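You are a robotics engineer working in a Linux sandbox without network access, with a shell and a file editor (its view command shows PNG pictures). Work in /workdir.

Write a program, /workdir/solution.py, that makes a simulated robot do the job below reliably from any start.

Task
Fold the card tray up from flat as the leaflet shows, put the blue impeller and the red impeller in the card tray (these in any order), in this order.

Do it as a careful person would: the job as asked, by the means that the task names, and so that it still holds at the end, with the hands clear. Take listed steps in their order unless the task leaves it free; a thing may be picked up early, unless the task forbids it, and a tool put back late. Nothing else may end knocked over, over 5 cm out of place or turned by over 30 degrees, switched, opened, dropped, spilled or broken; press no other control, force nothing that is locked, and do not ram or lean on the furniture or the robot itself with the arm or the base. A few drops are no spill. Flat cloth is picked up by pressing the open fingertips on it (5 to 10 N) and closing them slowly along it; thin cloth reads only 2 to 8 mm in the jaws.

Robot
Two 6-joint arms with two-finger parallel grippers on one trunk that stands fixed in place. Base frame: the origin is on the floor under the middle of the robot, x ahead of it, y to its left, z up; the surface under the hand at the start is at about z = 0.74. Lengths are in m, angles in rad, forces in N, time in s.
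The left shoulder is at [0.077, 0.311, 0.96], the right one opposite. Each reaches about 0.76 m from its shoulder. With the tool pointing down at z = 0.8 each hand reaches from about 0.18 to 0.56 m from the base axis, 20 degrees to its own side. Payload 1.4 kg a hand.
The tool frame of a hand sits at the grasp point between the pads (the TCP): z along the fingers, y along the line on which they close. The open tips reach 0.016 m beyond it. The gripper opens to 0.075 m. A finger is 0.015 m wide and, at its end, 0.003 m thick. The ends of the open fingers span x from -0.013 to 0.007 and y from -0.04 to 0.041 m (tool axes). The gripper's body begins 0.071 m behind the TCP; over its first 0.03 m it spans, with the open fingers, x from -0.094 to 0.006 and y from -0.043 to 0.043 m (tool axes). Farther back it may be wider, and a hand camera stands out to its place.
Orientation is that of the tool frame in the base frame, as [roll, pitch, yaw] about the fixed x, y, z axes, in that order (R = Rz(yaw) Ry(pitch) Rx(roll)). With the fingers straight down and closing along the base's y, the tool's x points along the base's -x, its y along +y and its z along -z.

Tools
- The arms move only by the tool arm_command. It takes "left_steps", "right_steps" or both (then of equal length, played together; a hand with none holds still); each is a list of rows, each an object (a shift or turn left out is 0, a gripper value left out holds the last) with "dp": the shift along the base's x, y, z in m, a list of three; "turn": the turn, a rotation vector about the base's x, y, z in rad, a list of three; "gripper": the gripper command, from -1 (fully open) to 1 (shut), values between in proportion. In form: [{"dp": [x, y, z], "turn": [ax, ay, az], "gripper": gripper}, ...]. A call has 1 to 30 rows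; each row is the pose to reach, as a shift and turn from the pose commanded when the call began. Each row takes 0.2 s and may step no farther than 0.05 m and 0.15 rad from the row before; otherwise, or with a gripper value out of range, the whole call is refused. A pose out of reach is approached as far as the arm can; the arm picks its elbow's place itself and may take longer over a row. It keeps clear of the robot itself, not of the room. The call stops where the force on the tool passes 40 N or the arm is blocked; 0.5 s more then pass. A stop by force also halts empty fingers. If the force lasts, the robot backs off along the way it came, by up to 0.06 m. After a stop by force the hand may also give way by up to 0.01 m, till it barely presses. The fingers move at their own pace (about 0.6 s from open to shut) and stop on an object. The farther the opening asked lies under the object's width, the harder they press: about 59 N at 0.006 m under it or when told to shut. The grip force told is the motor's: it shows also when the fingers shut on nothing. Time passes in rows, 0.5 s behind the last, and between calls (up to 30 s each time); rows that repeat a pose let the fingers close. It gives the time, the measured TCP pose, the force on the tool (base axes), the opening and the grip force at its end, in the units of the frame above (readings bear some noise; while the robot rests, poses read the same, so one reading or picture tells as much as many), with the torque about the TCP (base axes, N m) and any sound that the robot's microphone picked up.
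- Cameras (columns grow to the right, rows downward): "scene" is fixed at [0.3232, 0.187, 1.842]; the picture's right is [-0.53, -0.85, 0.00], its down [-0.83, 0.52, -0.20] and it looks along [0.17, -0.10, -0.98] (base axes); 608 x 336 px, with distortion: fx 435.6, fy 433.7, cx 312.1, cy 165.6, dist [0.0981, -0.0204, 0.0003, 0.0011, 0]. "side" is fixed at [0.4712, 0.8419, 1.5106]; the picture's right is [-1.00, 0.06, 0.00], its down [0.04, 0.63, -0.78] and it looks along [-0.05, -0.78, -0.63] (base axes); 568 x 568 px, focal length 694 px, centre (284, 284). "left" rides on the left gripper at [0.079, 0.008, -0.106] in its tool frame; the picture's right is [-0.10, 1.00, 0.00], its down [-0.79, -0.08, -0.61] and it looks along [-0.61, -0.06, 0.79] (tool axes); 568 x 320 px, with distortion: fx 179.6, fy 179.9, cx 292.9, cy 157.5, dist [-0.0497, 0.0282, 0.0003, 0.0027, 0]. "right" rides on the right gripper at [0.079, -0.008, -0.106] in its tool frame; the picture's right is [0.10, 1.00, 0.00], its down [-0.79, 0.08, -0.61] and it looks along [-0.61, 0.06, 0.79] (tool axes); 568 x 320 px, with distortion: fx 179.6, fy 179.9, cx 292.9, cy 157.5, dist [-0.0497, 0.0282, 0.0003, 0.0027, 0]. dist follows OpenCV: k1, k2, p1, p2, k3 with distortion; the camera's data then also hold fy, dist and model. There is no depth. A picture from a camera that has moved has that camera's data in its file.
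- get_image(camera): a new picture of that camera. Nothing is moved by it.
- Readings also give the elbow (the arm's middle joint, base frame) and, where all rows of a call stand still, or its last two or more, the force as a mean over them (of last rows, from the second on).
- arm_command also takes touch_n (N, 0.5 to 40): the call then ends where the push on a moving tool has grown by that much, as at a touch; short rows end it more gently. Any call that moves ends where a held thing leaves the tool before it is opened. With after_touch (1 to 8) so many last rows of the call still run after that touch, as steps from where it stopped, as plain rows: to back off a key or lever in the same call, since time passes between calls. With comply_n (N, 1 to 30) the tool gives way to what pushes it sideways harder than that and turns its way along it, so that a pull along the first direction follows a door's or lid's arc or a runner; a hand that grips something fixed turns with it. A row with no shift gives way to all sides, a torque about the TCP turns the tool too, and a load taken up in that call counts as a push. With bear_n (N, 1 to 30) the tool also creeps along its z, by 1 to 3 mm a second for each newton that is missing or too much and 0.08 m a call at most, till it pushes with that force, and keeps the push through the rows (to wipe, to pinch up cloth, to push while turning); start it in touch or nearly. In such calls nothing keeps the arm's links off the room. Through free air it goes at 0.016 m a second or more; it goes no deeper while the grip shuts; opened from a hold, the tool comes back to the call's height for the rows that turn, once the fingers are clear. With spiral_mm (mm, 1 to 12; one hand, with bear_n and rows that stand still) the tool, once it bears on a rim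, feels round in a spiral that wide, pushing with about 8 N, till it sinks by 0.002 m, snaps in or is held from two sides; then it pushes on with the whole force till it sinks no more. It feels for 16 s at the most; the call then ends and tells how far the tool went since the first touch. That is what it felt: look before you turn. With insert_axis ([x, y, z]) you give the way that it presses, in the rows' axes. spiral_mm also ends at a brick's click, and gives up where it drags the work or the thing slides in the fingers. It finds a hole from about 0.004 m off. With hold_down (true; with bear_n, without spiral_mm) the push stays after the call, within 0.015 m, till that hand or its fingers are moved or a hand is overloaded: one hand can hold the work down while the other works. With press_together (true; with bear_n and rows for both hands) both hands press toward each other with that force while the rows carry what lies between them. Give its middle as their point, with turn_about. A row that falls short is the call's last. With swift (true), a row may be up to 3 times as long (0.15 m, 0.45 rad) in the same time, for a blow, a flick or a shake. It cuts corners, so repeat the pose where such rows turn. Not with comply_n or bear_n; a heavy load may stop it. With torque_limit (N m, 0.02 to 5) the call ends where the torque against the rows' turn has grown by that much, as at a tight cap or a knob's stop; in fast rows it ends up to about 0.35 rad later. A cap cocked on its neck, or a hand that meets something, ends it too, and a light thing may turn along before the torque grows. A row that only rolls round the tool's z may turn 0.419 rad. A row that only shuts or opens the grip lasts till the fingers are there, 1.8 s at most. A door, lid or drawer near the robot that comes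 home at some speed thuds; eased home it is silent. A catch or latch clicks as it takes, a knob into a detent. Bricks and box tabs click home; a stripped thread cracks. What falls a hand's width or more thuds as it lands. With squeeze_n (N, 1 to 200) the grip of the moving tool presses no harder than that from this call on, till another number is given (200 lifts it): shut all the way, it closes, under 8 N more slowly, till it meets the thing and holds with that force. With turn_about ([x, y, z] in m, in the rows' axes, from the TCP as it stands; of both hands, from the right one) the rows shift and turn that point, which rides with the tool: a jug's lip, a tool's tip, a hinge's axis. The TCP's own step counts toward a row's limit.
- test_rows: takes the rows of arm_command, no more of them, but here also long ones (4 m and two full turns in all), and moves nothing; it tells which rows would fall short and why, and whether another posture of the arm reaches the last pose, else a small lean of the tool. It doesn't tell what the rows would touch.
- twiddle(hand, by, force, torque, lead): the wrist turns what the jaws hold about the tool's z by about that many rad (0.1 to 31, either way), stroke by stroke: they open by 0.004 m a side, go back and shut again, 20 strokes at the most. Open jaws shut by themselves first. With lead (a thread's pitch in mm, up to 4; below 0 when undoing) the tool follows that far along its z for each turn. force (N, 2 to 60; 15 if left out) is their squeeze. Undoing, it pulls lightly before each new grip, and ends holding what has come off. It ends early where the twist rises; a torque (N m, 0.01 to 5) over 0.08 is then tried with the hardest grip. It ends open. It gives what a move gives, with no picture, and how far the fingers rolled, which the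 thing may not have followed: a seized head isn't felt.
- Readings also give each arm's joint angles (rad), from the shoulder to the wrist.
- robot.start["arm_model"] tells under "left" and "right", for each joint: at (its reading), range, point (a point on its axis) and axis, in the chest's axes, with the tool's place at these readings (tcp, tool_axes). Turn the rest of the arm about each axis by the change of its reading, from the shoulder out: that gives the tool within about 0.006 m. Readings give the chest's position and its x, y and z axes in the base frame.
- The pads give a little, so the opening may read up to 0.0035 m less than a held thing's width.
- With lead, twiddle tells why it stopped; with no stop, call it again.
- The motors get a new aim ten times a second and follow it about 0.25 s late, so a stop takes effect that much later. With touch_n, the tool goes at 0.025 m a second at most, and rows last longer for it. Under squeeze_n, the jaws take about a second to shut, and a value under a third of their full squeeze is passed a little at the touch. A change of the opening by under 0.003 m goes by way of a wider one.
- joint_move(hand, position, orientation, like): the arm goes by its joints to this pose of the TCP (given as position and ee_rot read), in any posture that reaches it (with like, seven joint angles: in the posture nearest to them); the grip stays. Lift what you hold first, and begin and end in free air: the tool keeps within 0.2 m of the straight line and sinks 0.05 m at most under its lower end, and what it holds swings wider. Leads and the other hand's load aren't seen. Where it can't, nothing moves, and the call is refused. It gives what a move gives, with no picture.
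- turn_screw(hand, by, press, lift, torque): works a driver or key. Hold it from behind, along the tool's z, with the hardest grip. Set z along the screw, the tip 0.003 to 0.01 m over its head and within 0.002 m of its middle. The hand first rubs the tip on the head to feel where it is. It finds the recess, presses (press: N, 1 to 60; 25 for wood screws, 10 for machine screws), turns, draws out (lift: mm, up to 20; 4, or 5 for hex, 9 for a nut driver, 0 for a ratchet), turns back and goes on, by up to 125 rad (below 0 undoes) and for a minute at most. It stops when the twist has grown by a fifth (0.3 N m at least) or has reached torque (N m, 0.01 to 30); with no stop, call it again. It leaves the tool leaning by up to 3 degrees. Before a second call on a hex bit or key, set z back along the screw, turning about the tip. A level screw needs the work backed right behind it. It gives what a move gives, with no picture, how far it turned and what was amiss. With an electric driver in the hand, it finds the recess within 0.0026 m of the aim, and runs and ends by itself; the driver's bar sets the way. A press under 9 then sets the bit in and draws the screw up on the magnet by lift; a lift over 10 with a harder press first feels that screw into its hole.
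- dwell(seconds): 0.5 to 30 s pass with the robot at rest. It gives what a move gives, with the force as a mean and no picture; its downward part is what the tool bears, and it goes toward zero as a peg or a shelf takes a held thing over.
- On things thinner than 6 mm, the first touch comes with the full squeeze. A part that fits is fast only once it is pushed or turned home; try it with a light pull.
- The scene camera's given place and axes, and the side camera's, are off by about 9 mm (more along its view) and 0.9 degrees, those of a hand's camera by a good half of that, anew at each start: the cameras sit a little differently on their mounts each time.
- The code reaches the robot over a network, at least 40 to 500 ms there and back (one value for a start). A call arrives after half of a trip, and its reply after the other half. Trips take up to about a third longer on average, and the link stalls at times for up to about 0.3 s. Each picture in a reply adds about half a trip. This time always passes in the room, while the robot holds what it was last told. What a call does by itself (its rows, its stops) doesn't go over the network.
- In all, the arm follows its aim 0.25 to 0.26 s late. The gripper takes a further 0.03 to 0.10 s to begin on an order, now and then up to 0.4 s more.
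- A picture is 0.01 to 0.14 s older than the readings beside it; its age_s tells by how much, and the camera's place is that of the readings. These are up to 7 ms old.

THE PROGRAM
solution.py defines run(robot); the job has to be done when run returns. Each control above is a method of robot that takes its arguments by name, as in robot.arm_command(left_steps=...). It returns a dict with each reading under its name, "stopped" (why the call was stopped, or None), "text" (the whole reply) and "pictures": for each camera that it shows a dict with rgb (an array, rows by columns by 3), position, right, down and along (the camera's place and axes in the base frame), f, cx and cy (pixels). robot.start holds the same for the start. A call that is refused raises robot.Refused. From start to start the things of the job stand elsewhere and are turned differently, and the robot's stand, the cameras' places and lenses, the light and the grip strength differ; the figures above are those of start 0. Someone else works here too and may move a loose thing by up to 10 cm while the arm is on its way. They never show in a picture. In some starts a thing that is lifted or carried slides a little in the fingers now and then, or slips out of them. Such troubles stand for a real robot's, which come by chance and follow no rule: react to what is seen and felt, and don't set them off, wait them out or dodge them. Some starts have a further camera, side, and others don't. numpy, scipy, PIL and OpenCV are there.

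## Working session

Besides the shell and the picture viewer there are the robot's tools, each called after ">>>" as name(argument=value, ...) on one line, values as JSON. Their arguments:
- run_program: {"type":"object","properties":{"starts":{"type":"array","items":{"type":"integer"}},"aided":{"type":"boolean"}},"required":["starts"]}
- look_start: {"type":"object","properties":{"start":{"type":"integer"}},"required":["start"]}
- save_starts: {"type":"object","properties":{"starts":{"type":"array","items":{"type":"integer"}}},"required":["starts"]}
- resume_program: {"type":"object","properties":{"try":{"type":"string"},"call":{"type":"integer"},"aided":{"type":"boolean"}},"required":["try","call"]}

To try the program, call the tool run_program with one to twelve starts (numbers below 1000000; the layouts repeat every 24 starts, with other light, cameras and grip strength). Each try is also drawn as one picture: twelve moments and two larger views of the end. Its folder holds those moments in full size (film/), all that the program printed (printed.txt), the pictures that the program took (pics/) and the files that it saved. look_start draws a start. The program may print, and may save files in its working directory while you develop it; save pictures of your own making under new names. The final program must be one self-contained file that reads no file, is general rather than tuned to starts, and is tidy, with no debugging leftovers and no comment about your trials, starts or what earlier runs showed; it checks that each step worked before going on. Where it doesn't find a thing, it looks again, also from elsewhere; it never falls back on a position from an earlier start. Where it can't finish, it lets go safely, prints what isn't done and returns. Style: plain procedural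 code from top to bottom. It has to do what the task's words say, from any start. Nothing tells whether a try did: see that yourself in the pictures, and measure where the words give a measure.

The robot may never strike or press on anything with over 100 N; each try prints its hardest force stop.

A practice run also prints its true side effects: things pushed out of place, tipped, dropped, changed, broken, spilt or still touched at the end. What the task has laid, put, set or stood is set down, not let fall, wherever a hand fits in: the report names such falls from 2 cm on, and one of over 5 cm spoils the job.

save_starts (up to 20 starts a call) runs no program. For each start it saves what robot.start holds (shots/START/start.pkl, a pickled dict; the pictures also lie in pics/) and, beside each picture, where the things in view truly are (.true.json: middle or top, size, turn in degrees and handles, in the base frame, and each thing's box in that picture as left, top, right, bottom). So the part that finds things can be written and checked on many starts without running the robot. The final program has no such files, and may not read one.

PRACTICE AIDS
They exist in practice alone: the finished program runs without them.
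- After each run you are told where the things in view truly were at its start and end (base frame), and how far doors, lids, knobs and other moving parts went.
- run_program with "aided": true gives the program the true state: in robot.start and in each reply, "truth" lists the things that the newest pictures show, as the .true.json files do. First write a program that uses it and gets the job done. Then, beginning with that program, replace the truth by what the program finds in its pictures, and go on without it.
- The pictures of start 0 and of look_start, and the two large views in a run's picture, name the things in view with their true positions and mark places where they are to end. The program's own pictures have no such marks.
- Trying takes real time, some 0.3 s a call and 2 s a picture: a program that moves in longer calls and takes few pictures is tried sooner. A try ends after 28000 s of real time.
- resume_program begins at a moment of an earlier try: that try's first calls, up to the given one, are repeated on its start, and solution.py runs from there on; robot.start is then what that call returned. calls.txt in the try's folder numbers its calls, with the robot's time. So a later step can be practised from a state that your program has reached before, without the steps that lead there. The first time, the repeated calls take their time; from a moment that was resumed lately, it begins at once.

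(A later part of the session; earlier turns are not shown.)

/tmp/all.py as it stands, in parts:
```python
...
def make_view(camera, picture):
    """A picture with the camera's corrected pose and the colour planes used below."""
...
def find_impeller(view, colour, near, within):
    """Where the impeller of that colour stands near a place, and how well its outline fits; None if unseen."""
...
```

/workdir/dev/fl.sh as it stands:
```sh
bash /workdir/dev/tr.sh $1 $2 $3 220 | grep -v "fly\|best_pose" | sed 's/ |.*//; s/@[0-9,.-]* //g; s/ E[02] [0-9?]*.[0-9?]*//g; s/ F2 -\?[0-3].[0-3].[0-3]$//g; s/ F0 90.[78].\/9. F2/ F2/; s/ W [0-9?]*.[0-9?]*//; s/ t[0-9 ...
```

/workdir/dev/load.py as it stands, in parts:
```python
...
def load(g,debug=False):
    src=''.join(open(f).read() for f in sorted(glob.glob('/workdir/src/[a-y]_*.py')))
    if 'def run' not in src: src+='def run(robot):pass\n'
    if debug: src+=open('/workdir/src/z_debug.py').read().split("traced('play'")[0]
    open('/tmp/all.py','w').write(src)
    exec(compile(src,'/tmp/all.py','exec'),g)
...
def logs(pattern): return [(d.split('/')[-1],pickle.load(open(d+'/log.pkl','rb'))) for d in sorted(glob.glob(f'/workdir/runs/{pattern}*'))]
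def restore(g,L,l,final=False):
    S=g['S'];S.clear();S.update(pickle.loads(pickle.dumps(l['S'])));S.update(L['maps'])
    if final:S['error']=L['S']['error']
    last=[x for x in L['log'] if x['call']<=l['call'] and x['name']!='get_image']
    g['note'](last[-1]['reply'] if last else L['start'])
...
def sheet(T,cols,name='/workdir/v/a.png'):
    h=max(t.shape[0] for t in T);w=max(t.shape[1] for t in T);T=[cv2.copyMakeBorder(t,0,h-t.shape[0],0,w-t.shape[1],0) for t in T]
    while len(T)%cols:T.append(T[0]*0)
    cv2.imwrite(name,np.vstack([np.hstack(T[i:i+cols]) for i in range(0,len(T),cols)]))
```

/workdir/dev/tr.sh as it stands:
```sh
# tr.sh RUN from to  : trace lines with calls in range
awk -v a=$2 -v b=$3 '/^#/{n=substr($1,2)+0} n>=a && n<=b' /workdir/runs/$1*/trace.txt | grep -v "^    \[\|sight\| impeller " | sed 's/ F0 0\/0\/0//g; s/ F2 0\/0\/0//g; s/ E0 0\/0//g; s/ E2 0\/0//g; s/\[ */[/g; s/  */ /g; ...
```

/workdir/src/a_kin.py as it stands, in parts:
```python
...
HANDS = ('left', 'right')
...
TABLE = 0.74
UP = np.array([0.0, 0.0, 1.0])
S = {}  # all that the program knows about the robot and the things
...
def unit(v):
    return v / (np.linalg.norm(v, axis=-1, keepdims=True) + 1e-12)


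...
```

>>> resume_program(try="048_start0", call=310, aided=true)

```text
start 0: the program ran to its end; ended at 571 s after 36 calls; force stops 0; side effects: sample tray front is still touched; picture: runs/050_start0/film.png
truly, at the start (base frame, m): card tray middle [0.408, 0.009, 0.741], turned -102.0 degrees; blue impeller middle [0.457, -0.286, 0.763], turned -54.0 degrees; card tray inside top [0.411, 0.009, 0.743], turned -102.0 degrees; red impeller middle [0.606, 0.317, 0.763], turned 163.0 degrees; card tray right front ear middle [0.296, -0.093, 0.741], turned to 0.0 degrees (shut 90.0, open 0.0); card tray front wall middle [0.319, 0.027, 0.741], turned to 0.0 degrees (shut 90.0, open 0.0); card tray right outer wall middle [0.382, -0.116, 0.741], turned to 0.0 degrees (shut 90.0, open 0.0); card tray right wall top middle [0.376, -0.147, 0.741], turned to 0.0 degrees (shut 90.0, open 0.0); card tray right inner wall middle [0.369, -0.178, 0.741], turned to 0.0 degrees (shut 90.0, open 0.0); card tray right back ear middle [0.471, -0.128, 0.741], turned to 0.0 degrees (shut 90.0, open 0.0); card tray left front ear middle [0.345, 0.147, 0.741], turned to 0.0 degrees (shut 90.0, open 0.0); card tray back wall middle [0.496, -0.009, 0.741], turned to 0.0 degrees (shut 90.0, open 0.0); card tray left outer wall middle [0.433, 0.134, 0.741], turned to 0.0 degrees (shut 90.0, open 0.0); card tray left wall top middle [0.439, 0.166, 0.741], turned to 0.0 degrees (shut 90.0, open 0.0); card tray left back ear middle [0.519, 0.111, 0.741], turned to 0.0 degrees (shut 90.0, open 0.0); card tray left inner wall middle [0.446, 0.197, 0.741], turned to 0.0 degrees (shut 90.0, open 0.0)
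truly, at the end (base frame, m): card tray middle [0.363, -0.017, 0.742], turned -86.0 degrees; blue impeller middle [0.457, -0.286, 0.763], turned -54.0 degrees; card tray inside top [0.367, -0.016, 0.743], turned -86.0 degrees; red impeller middle [0.606, 0.317, 0.763], turned 163.0 degrees; card tray left inner wall middle [0.357, 0.075, 0.772], turned to 98.8 degrees (shut 90.0, open 0.0); card tray front wall middle [0.301, -0.02, 0.771], turned to 88.3 degrees (shut 90.0, open 0.0); card tray left wall top middle [0.357, 0.079, 0.8], turned to 80.4 degrees (shut 90.0, open 0.0); card tray left outer wall middle [0.357, 0.082, 0.771], turned to 89.6 degrees (shut 90.0, open 0.0); card tray right wall top middle [0.369, -0.112, 0.8], turned to 81.0 degrees (shut 90.0, open 0.0); card tray left back ear middle [0.393, 0.081, 0.771], turned to 89.5 degrees (shut 90.0, open 0.0); card tray right outer wall middle [0.369, -0.115, 0.771], turned to 89.6 degrees (shut 90.0, open 0.0); card tray right inner wall middle [0.369, -0.108, 0.772], turned to 98.2 degrees (shut 90.0, open 0.0); card tray right front ear middle [0.334, -0.114, 0.77], turned to 89.5 degrees (shut 90.0, open 0.0); card tray right back ear middle [0.405, -0.109, 0.771], turned to 89.5 degrees (shut 90.0, open 0.0); card tray back wall middle [0.427, -0.013, 0.771], turned to 85.8 degrees (shut 90.0, open 0.0); leaflet middle [0.642, -0.315, 0.873], turned -135.0 degrees
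truly, parts that move: card tray right front ear turns from 90 (shut) to 0 (open) degrees: 0 at the start, 0 to 155.3 on the way, 89.5 at the end; card tray front wall turns from 90 (shut) to 0 (open) degrees: 0 at the start, 0 to 129.2 on the way, 88.3 at the end; card tray right outer wall turns from 90 (shut) to 0 (open) degrees: 0 at the start, 0 to 90.5 on the way, 89.6 at the end; card tray right wall top turns from 90 (shut) to 0 (open) degrees: 0 at the start, 0 to 99.2 on the way, 81 at the end; card tray right inner wall turns from 90 (shut) to 0 (open) degrees: 0 at the start, 0 to 120.9 on the way, 98.2 at the end; card tray right back ear turns from 90 (shut) to 0 (open) degrees: 0 at the start, -28.7 to 155.7 on the way, 89.5 at the end; card tray left front ear turns from 90 (shut) to 0 (open) degrees: 0 at the start, 0 to 156.8 on the way, 89.5 at the end; card tray back wall turns from 90 (shut) to 0 (open) degrees: 0 at the start, 0 to 148.9 on the way, 85.8 at the end
t 571 11 {('up', 1): 3, ('up', 3): 2, ('wall', 3): 3, ('end', 2): 2}
```

```bash
cd /workdir; bash dev/fl.sh 050 335 400 | cut -c1-100
```

```text
#335 r [-214 0 112] err [1 2 -1] F [0 0 0] gap 50.2/0 F2 39/6/1
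#336 r [-60 0 37] err [11 -1 5] F [0 -1 -3] gap 50.2/0 F2 90/99/17
#337 r [-80 0 22] err [6 -4 4] F [-1 0 -1] gap 30.4/9 F2 90/98/60
#338 r [-90 0 24] err [0 -5 7] F [1 -1 -5] gap 8.3/52 F2 90/59/121
#339 r [-90 0 26] err [0 -5 5] F [0 0 -2] gap 8.9/10 F2 90/60/119
#340 r [-90 0 24] err [0 -5 6] F [1 0 -7] gap 8.9/10 F2 90/63/117
 ** ['heard: click, click']
#341 r [-90 0 20] err [0 -5 4] F [0 0 -9] gap 9.2/8 F2 90/81/99
#342 r [-90 0 16] err [0 -5 3] F [0 0 -9] gap 9.2/7 F2 90/82/99
#343 r [-90 0 12] err [0 -6 2] F [0 1 -8] gap 9.2/7 F2 90/82/99
#344 r [-90 0 14] err [1 -5 0] F [0 1 1] gap 9.2/7 F2 90/82/99
#345 r [-79 0 16] err [-2 1 0] F [0 0 0] gap 30.4/0 F2 90/81/98
#346 r [-150 0 110] err [0 1 0] F [0 0 -1] gap 74.9/0 F2 90/81/98
#346 end; wall 146 s, cpu 4 s 00:27:25
```

```bash
cd /workdir; sed -n '/^def hold_for/,$p' src/h_job.py; sed -n '/^def tuck_path/,/^def seat_path/p' src/f_paths.py; bash dev/tr.sh 048_start1 365 392 200 | grep -v "fly\|best_pose\|LOOK" | sed 's/@.*//; s/ t[0-9]* / /' | cut -c1-110 | head -24
```

```text
def hold_for(end, wall, angle):
    """Have the other end's hand hold the tray down by a wall, at that angle and in a pose that suits the work at this end."""
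    task, pose = clamping_task(2 - end, wall), S['tray'][None, :3]
    stance = task[0]
    if not (S['holder'] == stance and 0.001 < finger_gap(stance.hand) < 0.0045):
        if task_merit(task, pose)[0] < -0.004:
            grips = itertools.product((0, 2), (NEAR_WALL, FAR_WALL))
            clamp(*max(grips, key=lambda grip: task_merit(clamping_task(*grip), pose)[0]), [[task]])
            return False
        if not clamp(2 - end, wall, held_needs(end, wall)):
            return False
        move(stance, [clamp_key(stance, 80, press=6)])
    move(stance, [clamp_key(stance, angle, press=15)])
    S['tray'][WALL[wall]] = np.radians(angle)
    return True


def fold_ear(end, wall):
    if not hold_for(end, wall, EAR_ANGLE):
        return False
    stance = best_task(ear_tasks(end, wall), 28)[0][0]
    ear = EAR[end, stance.t]
    look_from(stance, hover(stance, 120, 0))
    push, squeeze, leave = ear_path(stance, np.clip(crease_angle(WALL[wall]), 75, 95), crease_angle(ear))
    doubt(ear, np.arange(-30, 101, 5))
    move(stance, push[:1], step=0.03)
    move(stance, push[1:], step=0.015)
    move(stance, squeeze)
    move(stance, leave[:-1])
    move(stance, [leave[-1], hover(stance, 120, 0)], step=0.025)
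    S['tray'][ear] = np.radians(82)
    locate(stance.hand)
    return crease_angle(ear) > 72


def scoop(stance):
    """Swing up a flat end flap; the holding hand tips the tray so that a finger gets under it."""
    under, swing = scoop_path(stance)
    holder, end = S['holder'], stance.side
    grip = clamp_key(holder, 84)
    doubt(OUTER[end], np.arange(0, 61, 5))
    move(stance, under[:1], step=0.03)
    move(holder, [grip, tipped(grip, OUTER_CREASE if ('end', holder.side) in S['done'] else FLAP_END, 52)], step=0.006)
    move(stance, under[1:])
    move(holder, [{**grip, 'rows': 4}, clamp_key(holder, press=15)], step=0.006)
    move(stance, swing)
    S['tray'][OUTER[end]] = np.radians(38)
    locate(stance.hand)


def seat(end):
    """Press on top of a rolled end till both tabs have clicked."""
    stance = best_task(seat_tasks(end))[0][0]
    fly_to(stance, seat_path(stance, 0)[0][0])
    for t, force in ((0, 12), (30, 16), (-30, 16)):
        for keys in seat_path(stance._replace(t=t), force):
            move(stance, keys)
        if S['clicks'] >= 2:
            break


def roll_end(end):
    """Fold an end flap up, over the ears and down inside, till its tabs click into the floor."""
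    if not hold_for(end, NEAR_WALL, END_ANGLE):
        return False
    stance = best_task(flap_tasks(end))[0][0]
    hand, flap = stance.hand, [OUTER[end], TOP[end], INNER[end]]
    look_from(stance, hover(stance, 170))
    if crease_angle(OUTER[end]) < 80:
        curled = crease_angle(TOP[end]) + crease_angle(INNER[end]) > 60
        if not curled and crease_angle(OUTER[end]) < 25:
            scoop(stance)
            if crease_angle(OUTER[end]) < 25:
                return False
        roll, (lean, lift, ease, sink, leave) = roll_path(stance, curled), tuck_path(stance)
        doubt(flap, FLAP_SHAPES)
        S['clicks'] = 0
        move(stance, roll[:1], step=0.025)
        move(stance, roll[1:])
        S['tray'][flap] = np.radians(HOME)
        move(stance, lean)
        move(stance, lift)
        for _ in range(2):
            if S['clicks'] < 2:
                move(stance, ease)
                move(stance, sink)
        move(stance, leave[:1])
        move(stance, leave[1:] + [hover(stance, 150)], step=0.025)
        locate(hand)
        if crease_angle(OUTER[end]) < 80:
            return False
    if S['clicks'] < 2:
        seat(end)
    return S['clicks'] >= 2 or S['tried']['end', end] > 2



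def tuck_path(stance):
    """Pinch the rolled end twice over: leaning in, which lifts the tabs over the floor, then downward, into their slots."""
    def at(n, height, roll, gap, force=(0, 0), rows=3, shut=False):
        return {**flap_key(stance, n, height, 1, force, roll, gap, rows), 'gap': 0 if shut else gap / 1000}

    lean = [at(67, 27, 6, 48, (-1, -1)), at(75, 22, 15, 40), at(80, 22, 15, 30, rows=5)]
    lift = [at(86, 23, 10, 18, rows=5, shut=True), at(89.5, 24, 0, 9, rows=5, shut=True)]
    ease = [at(76, 24, -4, 24, rows=5), at(76, 18, -6, 22, (-1, -2), 4)]
    sink = [at(83, 15, -3, 15, (0, -3), 5), at(89.5, 15, 0, 9, (0, -3), 5, True)]
    return lean, lift, ease, sink, [at(79, 16, 0, 30), at(79, 85, 0, 30, rows=1)]


def seat_path(stance, press):
#365 r [-94 30 92] err [0 -1 1] F [0 0 -2] gap 0.0/41 
#365 ==== -> True
#365 ==== STEP blue
#366 l [56 63 33] err [-1 1 -4] F [1 0 2] gap 35.9/0 
#367 l [56 65 95] err [-1 2 -1] F [0 0 0] gap 35.9/0 
#371 r pick to [-225 -426 63] err [-1 0 0] F [0 -1 0] gap 44.1/0 
#372 r pick to [-225 -426 41] err [1 -2 3] F [0 -2 -1] gap 0.0/46 
#373 r pick to [-225 -426 51] err [-1 3 -15] F [0 4 3] gap 44.5/0 
#374 r pick to [-224 -435 41] err [1 1 -2] F [0 -1 0] gap 0.0/42 
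#375 r pick to [-224 -435 51] err [1 3 -15] F [0 2 2] gap 44.1/0 
#376 r pick to [-227 -418 41] err [1 1 -5] F [0 1 1] gap 0.0/45 
#377 r pick to [-227 -418 51] err [1 2 -7] F [0 1 1] gap 43.7/0 
#381 ==== STEP blue
#384 r pick to [-227 -439 63] err [-1 0 0] F [0 1 0] gap 43.7/0 
#385 r pick to [-227 -439 41] err [0 -2 5] F [0 -1 -1] gap 0.0/46 
#386 r pick to [-227 -439 51] err [-1 3 -13] F [0 1 1] gap 44.1/0 
#387 r pick to [-226 -448 41] err [1 1 1] F [1 -4 -2] gap 0.0/46 
#388 r pick to [-226 -448 51] err [0 4 -13] F [0 2 2] gap 44.1/0 
#389 r pick to [-228 -431 41] err [0 6 -14] F [0 4 3] gap 0.0/46 
#390 r pick to [-228 -431 51] err [1 1 -5] F [0 2 1] gap 44.5/0 
```

```bash
cd /workdir/dev; cat > t_imp2.py <<'E'
from load import *
load(globals(),True)
T=[]
for pat in sys.argv[1:]:
  for name,L in logs(pat):
    log=L['log'];off=np.r_[L['S'].get('offset',np.zeros(3))]
    for i,l in enumerate(log[:-3]):
        if l['name']!='get_image' or l['kw']['camera'] not in HANDS or log[i+1]['name']=='get_image' or l['call']<50 or 'calibrated' not in l['S']['done']: continue
        restore(globals(),L,l);c=l['kw']['camera'];v=make_view(c,l['reply']['pictures'][c])
        for t in l['reply'].get('truth') or []:
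            if t['name'] in('blue impeller','red impeller'):
                col=t['name'].split()[0];tp=np.r_[t['centre'][:2],TABLE]
                if np.linalg.norm(tp-v['p'])>0.42: continue
                f=find_impeller(v,col,tp,0.1)
                if not f: continue
                a=unit((tp-v['p'])*[1,1,0]);B=np.array([a,np.cross(UP,a)])
                sc=S['impeller'].get(col,tp*np.nan)
                print(name[4:],l['call'],c[0],col[0],tp[:2],'d %.0f h %.0f'%(np.linalg.norm((f[0]-v['p'])[:2])*1000,(v['p'][2]-TABLE)*1000),'hand',np.round(B@(f[0]-tp)*1000),'scene',np.round(B@(sc-tp)*1000),'off',np.round(B[:,:2]@off[:2]*1000),'%.2f'%f[1],'gap %.1f'%(log[i+2]['reply'][c+'_finger_gap']*1000))
                if name.endswith('start1'): T.append(v['rgb'][...,::-1])
sheet(T[:3],3)
E
python3 t_imp2.py 048 | sed 's/start//; s/  */ /g; s/\. / /g; s/\.\]/]/g' | cut -c1-110
```

```text
0 383 r b [ 0.457 -0.286] d 130 h 214 hand [ 1 -11] scene [ 6 -3] off [10 -4] 0.91 gap 10.6
0 396 l r [0.606 0.317] d 149 h 196 hand [10 3] scene [17 5] off [10 3] 0.87 gap 10.6
1 75 l r [0.337 0.317] d 136 h 221 hand [-1 13] scene [1 8] off [-1 8] 0.93 gap 10.5
1 370 r b [ 0.79 -0.288] d 270 h 195 hand [-13 7] scene [-9 3] off [-5 6] 0.78 gap 0.0
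1 383 r b [ 0.799 -0.297] d 281 h 194 hand [-13 9] scene [-9 2] off [-5 6] 0.78 gap 0.0
1 396 r b [ 0.802 -0.303] d 289 h 195 hand [-14 8] scene [-9 3] off [-5 6] 0.78 gap 0.0
1 409 r b [ 0.806 -0.308] d 289 h 195 hand [-14 9] scene [-10 3] off [-5 6] 0.77 gap 0.0
1 422 r b [ 0.806 -0.308] d 284 h 192 hand [-14 9] scene [-10 3] off [-5 6] 0.78 gap 0.0
2 58 l r [0.617 0.165] d 144 h 198 hand [-2 11] scene [3 4] off [1 6] 0.92 gap 10.5
2 342 r b [ 0.4 -0.407] d 139 h 211 hand [ 3 -0] scene [4 4] off [3 5] 0.93 gap 10.5
2 355 l b [ 0.367 -0.046] d 337 h 216 hand [-14 -2] scene [-3 2] off [-6 1] 0.83 gap 10.5
2 355 l r [0.539 0.251] d 126 h 216 hand [-5 9] scene [2 5] off [-0 6] 0.91 gap 10.5
3 356 r b [ 0.337 -0.393] d 134 h 225 hand [-8 5] scene [-2 7] off [-9 14] 0.91 gap 10.9
3 369 l r [0.66 0.321] d 149 h 180 hand [-19 11] scene [-23 7] off [-15 5] 0.90 gap 10.5
4 349 r b [ 0.395 -0.302] d 129 h 211 hand [-16 -2] scene [-13 1] off [-9 -1] 0.95 gap 10.6
4 362 l r [0.335 0.263] d 128 h 218 hand [-4 -5] scene [-2 -3] off [-5 -7] 0.94 gap 10.6
5 323 r b [ 0.515 -0.348] d 134 h 210 hand [-12 -0] scene [-8 1] off [-8 1] 0.88 gap 10.9
5 336 l r [0.659 0.3 ] d 155 h 198 hand [-13 6] scene [-3 1] off [-8 -1] 0.86 gap 10.5
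6 52 l r [0.377 0.34 ] d 132 h 215 hand [-4 9] scene [-1 7] off [-1 6] 0.92 gap 10.6
6 325 r b [ 0.586 -0.259] d 149 h 197 hand [-2 0] scene [-2 7] off [-0 6] 0.95 gap 10.3
6 338 l r [0.352 0.453] d 125 h 214 hand [-11 5] scene [-5 6] off [-4 5] 0.93 gap 0.0
7 327 r b [ 0.44 -0.363] d 134 h 219 hand [ 2 -13] scene [ 1 -11] off [ 7 -10] 0.96 gap 10.8
7 340 l r [0.73 0.29] d 231 h 194 hand [ 5 -9] scene [ 22 -13] off [10 -7] 0.77 gap 0.0
7 350 l r [0.533 0.226] d 129 h 211 hand [11 1] scene [ 9 -2] off [12 -3] 0.89 gap 10.6
8 349 r b [ 0.351 -0.408] d 138 h 219 hand [ 1 -4] scene [ 4 -1] off [4 1] 0.96 gap 10.6
8 362 l r [0.594 0.25 ] d 135 h 199 hand [-5 3] scene [3 4] off [2 4] 0.89 gap 10.6
9 51 l r [0.478 0.1 ] d 129 h 207 hand [-6 -2] scene [-3 -2] off [-4 -2] 0.92 gap 10.6
9 123 r r [0.545 0.181] d 245 h 185 hand [-1 3] scene [-4 3] off [-3 3] 0.81 gap 10.4
```

```bash
cd /workdir; wc -l src/*.py; cat src/h_job.py
```

```text
  166 src/a_kin.py
  283 src/b_card.py
  124 src/c_map.py
  203 src/d_motion.py
  221 src/e_look.py
  167 src/f_paths.py
  158 src/g_plan.py
  290 src/h_job.py
  147 src/i_impeller.py
   94 src/y_run.py
  180 src/z_debug.py
 2033 total
# ---------------------------------------------------------------- the steps

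def side_frame(side, pose=None):
    return (S['tray'] if pose is None else pose)[:3] + [0, 0, side * np.pi / 2]


def crease_angle(index):
    return np.degrees(S['tray'][index])


def move(stance, keys, **options):
    play(stance.hand, placed(side_frame(stance.side), keys), **options)


def fly_to(stance, k):
    k = placed(side_frame(stance.side), [k])[0]
    fly(stance.hand, tool_place(k), k['R'], k['gap'])


def look_from(stance, k):
    """Go to a way point above the work and measure the tray, unless that has just been done from there."""
    if S['holder'] is None or S['holder'].hand == stance.hand:
        park(OTHER[stance.hand])
    goal = placed(side_frame(stance.side), [k])[0]
    p, R = true_pose(stance.hand, S['aim'][stance.hand])
    there = np.linalg.norm(p - tool_place(goal)) < 0.04 and np.linalg.norm(turn_between(R, goal['R'])) < 0.25
    if not there:
        fly_to(stance, k)
    if S['doubt'] or not there:
        locate(stance.hand)


def unmoved(pose):
    return np.linalg.norm((S['tray'][:3] - pose) * [1, 1, 0.15]) < 0.025


def slide(stance, grip, goal):
    """Slide the tray, held in this grip, to the goal."""
    if abs(goal - S['tray'][:3]).max() > 1e-3:
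        play(stance.hand, [placed(side_frame(stance.side, pose), [grip])[0] for pose in way_between(S['tray'][:3], goal)])
        S['tray'][:3] = goal


def check_gap(hand, least, most, what):
    if not least <= finger_gap(hand) * 1000 <= most:
        raise Trouble(f'the {hand} hand does not hold {what}')


def grip_wall(stance, k):
    """The fingers stop where they first meet a wall; where that has given way, they are told to shut again."""
    for _ in range(3):
        if finger_gap(stance.hand) > 0.004:
            move(stance, [{**k, 'gap': 0.0045, 'rows': 3}, {**k, 'gap': 0, 'rows': 4}])
    check_gap(stance.hand, 1, 4.5, 'the wall')


def prise(stance, angle):
    """Bend up a panel that lies too flat to be gripped. Gives the angle at which it will come to rest."""
    hand, frame = stance.hand, side_frame(stance.side)
    top = max(top for top in (35, 40, 45) if top == 35 or task_merit((stance, prising_keys(stance, top)), S['tray'][None, :3]) > 0)
    if crease_angle(WALL[4 - stance.side]) > 55:
        top = 35
    press, nip = nip_path(stance, angle)
    move(stance, press[:1], step=0.03)
    move(stance, press[1:])
    move(stance, nip, squeeze_n=9)
    span = finger_gap(hand) * 1000
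    p, R = tool_now(hand)
    n, _, height = (p + R @ pad(stance.face, span) / 1000 - [frame[0], frame[1], TABLE]) @ rot(2, frame[2]) * 1000
    S['height error'][hand] = np.clip(height - 3 - 7 * sind(stance.pitch), -6, 6) / 1000
    lift, leave = prise_path(stance, n, span, top)
    try:
        move(stance, lift)
    except Trouble:
        start_afresh(hand)
    move(stance, leave, step=0.02, squeeze_n=200)
    return np.interp(angle + top + 3, (38, 52, 78), (14, 23, 37))


def pinch(stance, angle):
    straddle, close, depth = pinch_path(stance, angle)
    move(stance, straddle[:1], step=0.03)
    move(stance, straddle[1:])
    move(stance, close)
    grip_wall(stance, close[-1])
    return depth


def let_wall_go(stance, angle, depth):
    move(stance, [wall_key(stance, angle, depth), wall_key(stance, angle, depth, 50, rows=2)])
    move(stance, [wall_key(stance, angle, depth, 50, above=48), hover(stance, 80)], step=0.03)


def raising_tasks(side, top=35):
    return [raising_task(stance, top) for stance in wall_stances(side, (0, 45, -45), (15, 21, 27))]


def raise_wall(side):
    """Bring a side wall up so far that it can be gripped well."""
    pitch, pose = (15, 27, 21)[S['tried']['up', side] // 2 % 3], S['tray'][:3].copy()
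    task, merit = best_task(raising_tasks(side, 45), pitch)
    if merit < 0.001:
        task, merit = best_task(raising_tasks(side), pitch)
    if merit < -0.004:
        raise Trouble('no hand reaches the wall')
    if make_way([task], [pose]):
        return False
    stance = task[0]
    look_from(stance, hover(stance, 80))
    if crease_angle(WALL[side]) < 28 and unmoved(pose):
        doubt(WALL[side], np.arange(0, 56, 4))
        S['tray'][WALL[side]] = np.radians(prise(stance, max(crease_angle(WALL[side]), 0)))
        move(stance, [hover(stance, 80)], step=0.03)
        locate(stance.hand)
    return crease_angle(WALL[side]) >= 28


def crease_wall(side, peak, least, then):
    """Bend a wall past upright so that it springs back no farther than wanted; slide the tray to suit what comes then."""
    pose, plans = S['tray'][:3].copy(), []
    tasks = [gripping_task(stance, crease_angle(WALL[side])) for stance in wall_stances(side, (0, 45, -45))]
    merits = np.array([task_merit(task, pose[None])[0] - 0.00004 * abs(task[0].t) for task in tasks])
    for number in np.argsort(-merits):
        stance = tasks[number][0]
        if merits[number] > -0.004 and sum(plan[1][0][:3] == stance[:3] for plan in plans) < 1:
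            goal, merit = best_pose(pose, (stance, [wall_key(stance, 80)]), [[creasing_task(stance, peak)]])
            plans.append((min(merit, merits[number] + 0.004), tasks[number], goal))
    if not plans:
        raise Trouble('no hand reaches the wall')
    _, task, goal = max(plans, key=lambda plan: plan[0])
    stance, grip = task[0], wall_key(task[0], 80)
    while peak > 90 and task_merit(creasing_task(stance, peak), goal[None])[0] < -0.004:
        peak -= 4
    after = best_pose(goal, (stance, [grip, hover(stance, 80)]), then)[0]
    if make_way([task], [pose]) or make_way([(stance, [grip])], np.r_[way_between(pose, goal), way_between(goal, after)]) \
            or make_way([creasing_task(stance, peak)], [goal]):
        return False
    look_from(stance, hover(stance, 80))
    if not unmoved(pose):
        return False
    doubt(WALL[side], np.arange(10, 111, 4))
    depth = pinch(stance, crease_angle(WALL[side]))
    move(stance, [wall_key(stance, 80, depth)])
    slide(stance, wall_key(stance, 80, depth), goal)
    rest = np.interp(peak, (80, 128, 134, 140, 155), (38, 72, 78, 83, 91))
    if peak > 90:
        move(stance, [wall_key(stance, angle, depth, press=6) for angle in (90, peak - 15, peak)])
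        wait(4)
    grip = wall_key(stance, max(rest + 2, 70), depth)
    move(stance, [grip])
    check_gap(stance.hand, 1, 4.5, 'the wall')
    slide(stance, grip, after)
    let_wall_go(stance, max(rest + 2, 70), depth)
    S['tray'][WALL[side]] = np.radians(rest)
    for ear in beyond(WALL[side])[1:]:
        doubt(ear, np.arange(-30, 11, 5))
    locate(stance.hand)
    return crease_angle(WALL[side]) >= least


def release():
    """The hand that holds the tray lets it go."""
    if S['holder']:
        stance, S['holder'] = S['holder'], None
        wall = WALL[(stance.side + stance.t) % 4]
        angle = np.clip(S['rest'] + 4, 78, END_ANGLE)
        move(stance, [clamp_key(stance, angle, rows=4), clamp_key(stance, angle, 36, rows=3)])
        move(stance, [clamp_key(stance, angle, 36, above=62)], step=0.025)
        S['tray'][wall] = np.radians(S['rest'])


def clamp(end, wall, needs):
    """Grip a wall from one end of the tray, and slide the tray to a pose that suits the needs."""
    release()
    task, pose = clamping_task(end, wall), S['tray'][:3].copy()
    stance = task[0]
    goal, _ = best_pose(pose, (stance, [task[1][0], clamp_key(stance, 78), clamp_key(stance, 78, 36, above=62)]), needs)
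    if make_way([task], np.r_[[pose], way_between(pose, goal)]) or \
            make_way([max(tasks, key=lambda task: task_merit(task, goal[None])[0]) for tasks in needs], [goal]):
        return False
    doubt(WALL[wall], np.arange(50, 101, 4))
    look_from(stance, task[1][-1])
    if not unmoved(pose):
        return False
    S['rest'] = np.clip(crease_angle(WALL[wall]), 60, 100)
    move(stance, [clamp_key(stance, S['rest'], 42, above=45)], step=0.03)
    move(stance, [clamp_key(stance, S['rest'], 42), clamp_key(stance, S['rest'], rows=4)], step=0.02)
    grip_wall(stance, clamp_key(stance, S['rest']))
    S['holder'] = stance
    slide(stance, clamp_key(stance, max(S['rest'], 78)), goal)
    return True


def hold_for(end, wall, angle):
    """Have the other end's hand hold the tray down by a wall, at that angle and in a pose that suits the work at this end."""
    task, pose = clamping_task(2 - end, wall), S['tray'][None, :3]
    stance = task[0]
    if not (S['holder'] == stance and 0.001 < finger_gap(stance.hand) < 0.0045):
        if task_merit(task, pose)[0] < -0.004:
            grips = itertools.product((0, 2), (NEAR_WALL, FAR_WALL))
            clamp(*max(grips, key=lambda grip: task_merit(clamping_task(*grip), pose)[0]), [[task]])
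            return False
        if not clamp(2 - end, wall, held_needs(end, wall)):
            return False
        move(stance, [clamp_key(stance, 80, press=6)])
    move(stance, [clamp_key(stance, angle, press=15)])
    S['tray'][WALL[wall]] = np.radians(angle)
    return True


def fold_ear(end, wall):
    if not hold_for(end, wall, EAR_ANGLE):
        return False
    stance = best_task(ear_tasks(end, wall), 28)[0][0]
    ear = EAR[end, stance.t]
    look_from(stance, hover(stance, 120, 0))
    push, squeeze, leave = ear_path(stance, np.clip(crease_angle(WALL[wall]), 75, 95), crease_angle(ear))
    doubt(ear, np.arange(-30, 101, 5))
    move(stance, push[:1], step=0.03)
    move(stance, push[1:], step=0.015)
    move(stance, squeeze)
    move(stance, leave[:-1])
    move(stance, [leave[-1], hover(stance, 120, 0)], step=0.025)
    S['tray'][ear] = np.radians(82)
    locate(stance.hand)
    return crease_angle(ear) > 72


def scoop(stance):
    """Swing up a flat end flap; the holding hand tips the tray so that a finger gets under it."""
    under, swing = scoop_path(stance)
    holder, end = S['holder'], stance.side
    grip = clamp_key(holder, 84)
    doubt(OUTER[end], np.arange(0, 61, 5))
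    move(stance, under[:1], step=0.03)
    move(holder, [grip, tipped(grip, OUTER_CREASE if ('end', holder.side) in S['done'] else FLAP_END, 52)], step=0.006)
    move(stance, under[1:])
    move(holder, [{**grip, 'rows': 4}, clamp_key(holder, press=15)], step=0.006)
    move(stance, swing)
    S['tray'][OUTER[end]] = np.radians(38)
    locate(stance.hand)


def seat(end):
    """Press on top of a rolled end till both tabs have clicked."""
    stance = best_task(seat_tasks(end))[0][0]
    fly_to(stance, seat_path(stance, 0)[0][0])
    for t, force in ((0, 12), (30, 16), (-30, 16)):
        for keys in seat_path(stance._replace(t=t), force):
            move(stance, keys)
        if S['clicks'] >= 2:
            break


def roll_end(end):
    """Fold an end flap up, over the ears and down inside, till its tabs click into the floor."""
    if not hold_for(end, NEAR_WALL, END_ANGLE):
        return False
    stance = best_task(flap_tasks(end))[0][0]
    hand, flap = stance.hand, [OUTER[end], TOP[end], INNER[end]]
    look_from(stance, hover(stance, 170))
    if crease_angle(OUTER[end]) < 80:
        curled = crease_angle(TOP[end]) + crease_angle(INNER[end]) > 60
        if not curled and crease_angle(OUTER[end]) < 25:
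            scoop(stance)
            if crease_angle(OUTER[end]) < 25:
                return False
        roll, (lean, lift, ease, sink, leave) = roll_path(stance, curled), tuck_path(stance)
        doubt(flap, FLAP_SHAPES)
        S['clicks'] = 0
        move(stance, roll[:1], step=0.025)
        move(stance, roll[1:])
        S['tray'][flap] = np.radians(HOME)
        move(stance, lean)
        move(stance, lift)
        for _ in range(2):
            if S['clicks'] < 2:
                move(stance, ease)
                move(stance, sink)
        move(stance, leave[:1])
        move(stance, leave[1:] + [hover(stance, 150)], step=0.025)
        locate(hand)
        if crease_angle(OUTER[end]) < 80:
            return False
    if S['clicks'] < 2:
        seat(end)
    return S['clicks'] >= 2 or S['tried']['end', end] > 2
```

```bash
cd /workdir; cat src/f_paths.py; cat dev/x7.py
```

```text
# ---------------------------------------------------------------- hand paths
# Way points in the frame of one side of the tray: (n, t, height) in mm, angles in degrees.
# A stance tells which hand works on which side, heading along t (face 1), against it (-1) or
# toward the tray's middle (0), with its fingertips pitched so far ahead, and where along the side.

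Stance = collections.namedtuple('Stance', 'hand side face pitch t')
GRIP_DEPTH = 26
EAR_ANGLE, END_ANGLE = 83, 88  # how upright a wall is held while its ear, or an end, is folded
HOME = (90, 80, 99)  # the three creases of an end flap that is rolled in
FLAP_SHAPES = [HOME] + [(outer, *curl) for outer in range(3, 62, 7)
                        for curl in ((0, 0), (30, 0), (55, 0), (55, 40), (55, 62), (25, 70))]
CARRY = 84  # how high an impeller is carried


def along(stance, roll=0):
    """The hand rolled toward the tray's middle. The finger numbered like the face is the inner one."""
    return rot(1, -np.radians(roll)) @ facing(90 * stance.face, stance.pitch)


def inward(pitch, lean=0):
    return rot(0, -np.radians(lean)) @ facing(180, pitch)


def hover(stance, n, gap=OPEN, height=110):
    return key((n, stance.t if stance.face else 0, height), along(stance) if stance.face else inward(stance.pitch), gap)


def nip_path(stance, angle):
    """Press both open fingers down, the outer one just beyond a panel's edge, and close them to nip the panel."""
    n, R = HALF_WIDTH + WALL_HEIGHT * cosd(angle) + 1.5 * sind(angle) + min(5 + angle / 4, 9), along(stance, -3)

    def at(height, apart, gap, press=0, share=1, rows=1):
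        point = [n, stance.t, height] + R[:, 1] * stance.face * apart * (1 - share)
        return key(point, R, gap, pad(stance.face, apart * (1 - 2 * share)), (0, 0, -press), rows)

    press = [at(16 + angle, OPEN, OPEN), at(14, OPEN, OPEN), at(0, OPEN, OPEN, rows=3), at(0, OPEN, OPEN, 16, 0.4, 3)]
    return press, [at(0, 70, 55, 16, 0.4, 3)]


def prise_path(stance, n, span, top):
    """Roll the hand about its inner finger, which pins the card at n, so that the outer one lifts the panel."""
    def at(height, roll, gap, force=(0, 0, 0), rows=1):
        return key((n, stance.t, height), along(stance, roll), gap, pad(stance.face, span), force, rows)

    lift = [at(3, roll, span - 12, (-3, 0, -16)) for roll in [1, *np.arange(5, top, 5), top, top]]
    return lift, [at(5, top * 2 / 3, OPEN, rows=2), at(40, 0, OPEN)]


def pinch_path(stance, angle):
    """Straddle a sloping wall and close on it. Gives those two paths and the depth of the grip."""
    face, lean = stance.face, np.interp(angle, (33, 46, 63, 90), (25, 12, 12, -15))
    R = along(stance, -lean)
    up, out = np.array([sind(lean), 0, cosd(lean)]), np.array([cosd(lean), 0, -sind(lean)])
    depth = min(GRIP_DEPTH, (WALL_HEIGHT * sind(angle) - 6 - 7 * sind(stance.pitch)) / cosd(lean))

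    def needed(a):
        return (depth * max(sind(90 - lean - a), 0) + 3) / cosd(90 - lean - a)

    def outer(a, apart, gap, away=0, above=0, force=(0, 0, 0), rows=1):
        edge = np.array([HALF_WIDTH + WALL_HEIGHT * cosd(a) + 1.5 * sind(a), stance.t, 1.5 + WALL_HEIGHT * sind(a) - 1.5 * cosd(a)])
        return key(edge + away * out + above * up, R, gap, pad(-face, apart) + depth * up @ R, force, rows)

    wide = min(72, needed(angle) + 26)
    straddle = [outer(angle, wide, wide, 9, depth + 15), outer(angle, wide, wide, 9, 10), outer(angle, wide, wide, 9, rows=3),
                outer(angle, wide, wide, -2, rows=2)]
    close = [outer(angle, needed(angle) + 4, needed(angle) + 4, -2, rows=2)]
    close += [outer(a, needed(a), needed(a) - 3, force=(0, 0, -5)) for a in np.linspace(angle, 90 - lean, 7)[1:]]
    return straddle, close + [outer(90 - lean, 3, 0, force=(0, 0, -5), rows=4)], depth


def wall_key(stance, angle, depth=GRIP_DEPTH, gap=0, press=0, above=0, rows=1):
    """A wall held between the fingers at this angle; the tip is on its crease."""
    tip = pad() - (WALL_HEIGHT - depth) * along(stance)[2]
    return key((HALF_WIDTH, stance.t, 1.5 + above), along(stance, angle - 90), gap, tip, (0, 0, -press), rows)


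def clamp_key(stance, angle=END_ANGLE, gap=0, press=0, above=0, rows=1):
    """A side wall held from the end of the tray; the stance's t tells which wall."""
    sign, up = np.sign(stance.t), WALL_HEIGHT - GRIP_DEPTH + above
    point = (55, sign * (HALF_WIDTH + up * cosd(angle)), 1.5 + up * sind(angle))
    return key(point, inward(stance.pitch, sign * (90 - angle)), gap, force=(0, 0, -press), rows=rows)


def ear_path(stance, wall, ear):
    """The inner finger swings an ear in while the fingers open round its wall; they then squeeze it toward that wall.

    Places are those of the inner finger: along the wall from the ear's crease, and inward from the wall."""
    sign = np.sign(stance.t)
    axes = np.array([[1, 0, 0], [0, -sign * sind(wall), cosd(wall)], [0, sign * cosd(wall), sind(wall)]]).T

    def at(x, y, gap, force=(0, 0), rows=1, height=22):
        return key([EAR_CREASE, sign * HALF_WIDTH, 1.5] + axes @ [x, y, height], inward(stance.pitch, sign * (90 - wall)),
                   gap, pad(sign, gap), axes[:, :2] @ force, rows)

    behind = -25 + 58 * sind(min(ear, 0))
    push = [at(37, behind, 0, height=80), at(37, behind, 0), at(37, -20, 0)]
    for x, y in ((37, -12), (37, -4), (36, 4), (35, 11), (33, 18), (30, 24), (25, 30), (18, 35), (9, 38), (0, 39)):
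        push.append(at(x, y, y + 24, 0.9 * unit(np.array([-y - 8, x - 8]))))
    squeeze = [at(-9, 40, 63, (-0.8, -0.3)), at(-18, 38, 50, (-0.8, -0.5), 2), at(-32, 30, 31.5, (-0.6, 0), 3),
               at(-44, 22.5, 24, (-0.5, 0), 2), at(-44, 22.5, 24, (-0.5, 0), 7)]
    leave = [at(-30, 38, 39.5, rows=2), at(-15, 47, 47, (0, 0.5), 2), at(-8, 54, 53, (0, 1), 2),
             at(-8, 68, 67, (0, 1), 2), at(-8, 66, OPEN, rows=2), at(-8, 66, OPEN, height=80)]
    return push, squeeze, leave


def flap_key(stance, n, height, finger, force=(0, 0), roll=-25, gap=50, rows=1):
    return key((n, stance.t, height), along(stance, roll), gap, pad(finger * stance.face, gap), (force[0], 0, force[1]), rows)


def tipped(k, pivot, lift):
    """A way point of the holding hand with the tray tipped about its edge at n = pivot, the far flap's edge so high."""
    R, edge = rot(1, lift / (pivot + FLAP_END)), np.array([pivot / 1000, 0, 0])
    return {**k, 'p': edge + R @ (k['p'] - edge), 'R': R @ k['R']}


def swing_key(stance, angle, radius, roll=-25, gap=50):
    """The outer finger bears on the end flap from below, so far from the flap's crease."""
    return flap_key(stance, OUTER_CREASE + radius * cosd(angle), 1.5 + radius * sind(angle), -1,
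                    (-1.2 * sind(angle) - 0.3, 1.2 * cosd(angle)), roll, gap)


def scoop_path(stance):
    """The outer finger goes under the end flap of the tipped tray; then it swings the flap up and lets it spring back."""
    under = [flap_key(stance, n, height, -1, roll=-35, gap=70) for n, height in ((240, 45), (232, 14), (192, 14))]
    swing = [swing_key(stance, angle, radius) for angle, radius in ((25, 95), (40, 94), (55, 92), (70, 92))]
    return under, swing + [flap_key(stance, 96, 92, -1, (-2, 0), rows=4), flap_key(stance, 150, 100, -1, (-0.5, 0)),
                           flap_key(stance, 195, 112, -1), flap_key(stance, 214, 112, 1)]


def roll_path(stance, curled):
    """Bring the end flap up, over the ears and down inside with the inner finger.

    A flap that is curled from an earlier attempt is raised by the outer finger instead."""
    if curled:
        up = [flap_key(stance, n, height, -1, roll=-35, gap=70) for n, height in ((185, 80), (172, 20), (142, 18))]
        up += [swing_key(stance, angle, 45, -35, 70) for angle in (40, 60, 80, 90)]
        return up + [flap_key(stance, 98, 46, -1, (-2.5, 0), roll, gap, 3) for roll, gap in ((-35, 55), (-18, 46), (-4, 44))]
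    return [flap_key(stance, 214, 112, 1), flap_key(stance, 210, 58, 1), flap_key(stance, 172, 66, 1, (-0.8, 0)),
            flap_key(stance, 135, 86, 1, (-1.6, 0.4)), flap_key(stance, 100, 93, 1, (-2, 0)),
            flap_key(stance, 78, 87, 1, (-3, -1.2)), flap_key(stance, 63, 71, 1, (-1.2, -2.8)),
            flap_key(stance, 58, 52, 1, (-1.2, -2), -14, rows=3), flap_key(stance, 60, 37, 1, (-2, -1.8), -5, 50, 3)]


def tuck_path(stance):
    """Pinch the rolled end twice over: leaning in, which lifts the tabs over the floor, then downward, into their slots."""
    def at(n, height, roll, gap, force=(0, 0), rows=3, shut=False):
        return {**flap_key(stance, n, height, 1, force, roll, gap, rows), 'gap': 0 if shut else gap / 1000}

    lean = [at(67, 27, 6, 48, (-1, -1)), at(75, 22, 15, 40), at(80, 22, 15, 30, rows=5)]
    lift = [at(86, 23, 10, 18, rows=5, shut=True), at(89.5, 24, 0, 9, rows=5, shut=True)]
    ease = [at(76, 24, -4, 24, rows=5), at(76, 18, -6, 22, (-1, -2), 4)]
    sink = [at(83, 15, -3, 15, (0, -3), 5), at(89.5, 15, 0, 9, (0, -3), 5, True)]
    return lean, lift, ease, sink, [at(79, 16, 0, 30), at(79, 85, 0, 30, rows=1)]


def seat_path(stance, press):
    """Press on the rolled end with the shut fingers, so that its tabs go into their slots."""
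    def at(height, force=0, rows=1):
        return key((94, stance.t, height), inward(stance.pitch), 0, force=(0, 0, -force), rows=rows)
    return [at(92), at(72), at(62, rows=3), at(62, press / 2, 3), at(62, press, 3), at(62, press, 2)], [at(64, rows=2), at(92)]


def stem_key(heading, pitch, height=0, gap=0, rows=1):
    """An impeller held by its stem, in a frame at its foot, so far above the table."""
    return key((0, 0, 39 + pitch / 25 + height), facing(heading, pitch), gap, pad() - [0, 0, 7], rows=rows)


def roll_end(end):
    while not hold_for(end, NEAR_WALL, END_ANGLE):
        pass
    stance = best_task(flap_tasks(end))[0][0]
    hand = stance.hand
    look_from(stance, hover(stance, 170))
    scoop(stance)
    roll, (lean, lift, ease, sink, leave) = roll_path(stance, False), tuck_path(stance)
    S['clicks'] = 0
    move(stance, roll[:1], step=0.025)
    move(stance, roll[1:])
    move(stance, lean)
    move(stance, lift)
    def at(n, height, roll, gap, force=(0, 0), rows=3, shut=False):
        return {**flap_key(stance, n, height, 1, force, roll, gap, rows), 'gap': 0 if shut else gap / 1000}
    move(stance, [at(89.5, 26, 0, 9, (0, 0), 3, True)], squeeze_n=SQ)
    for z, f in ((24, -4), (20, -8), (16, -8), (12, -8)):
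        move(stance, [at(89.5, z, 0, 9, (0, f), 3, True)])
    move(stance, [at(89.5, 14, 0, 9, (0, 0), 3, True)])
    move(stance, leave[:1], squeeze_n=200)
    move(stance, leave[1:] + [hover(stance, 150)], step=0.025)
    raise SystemExit
```

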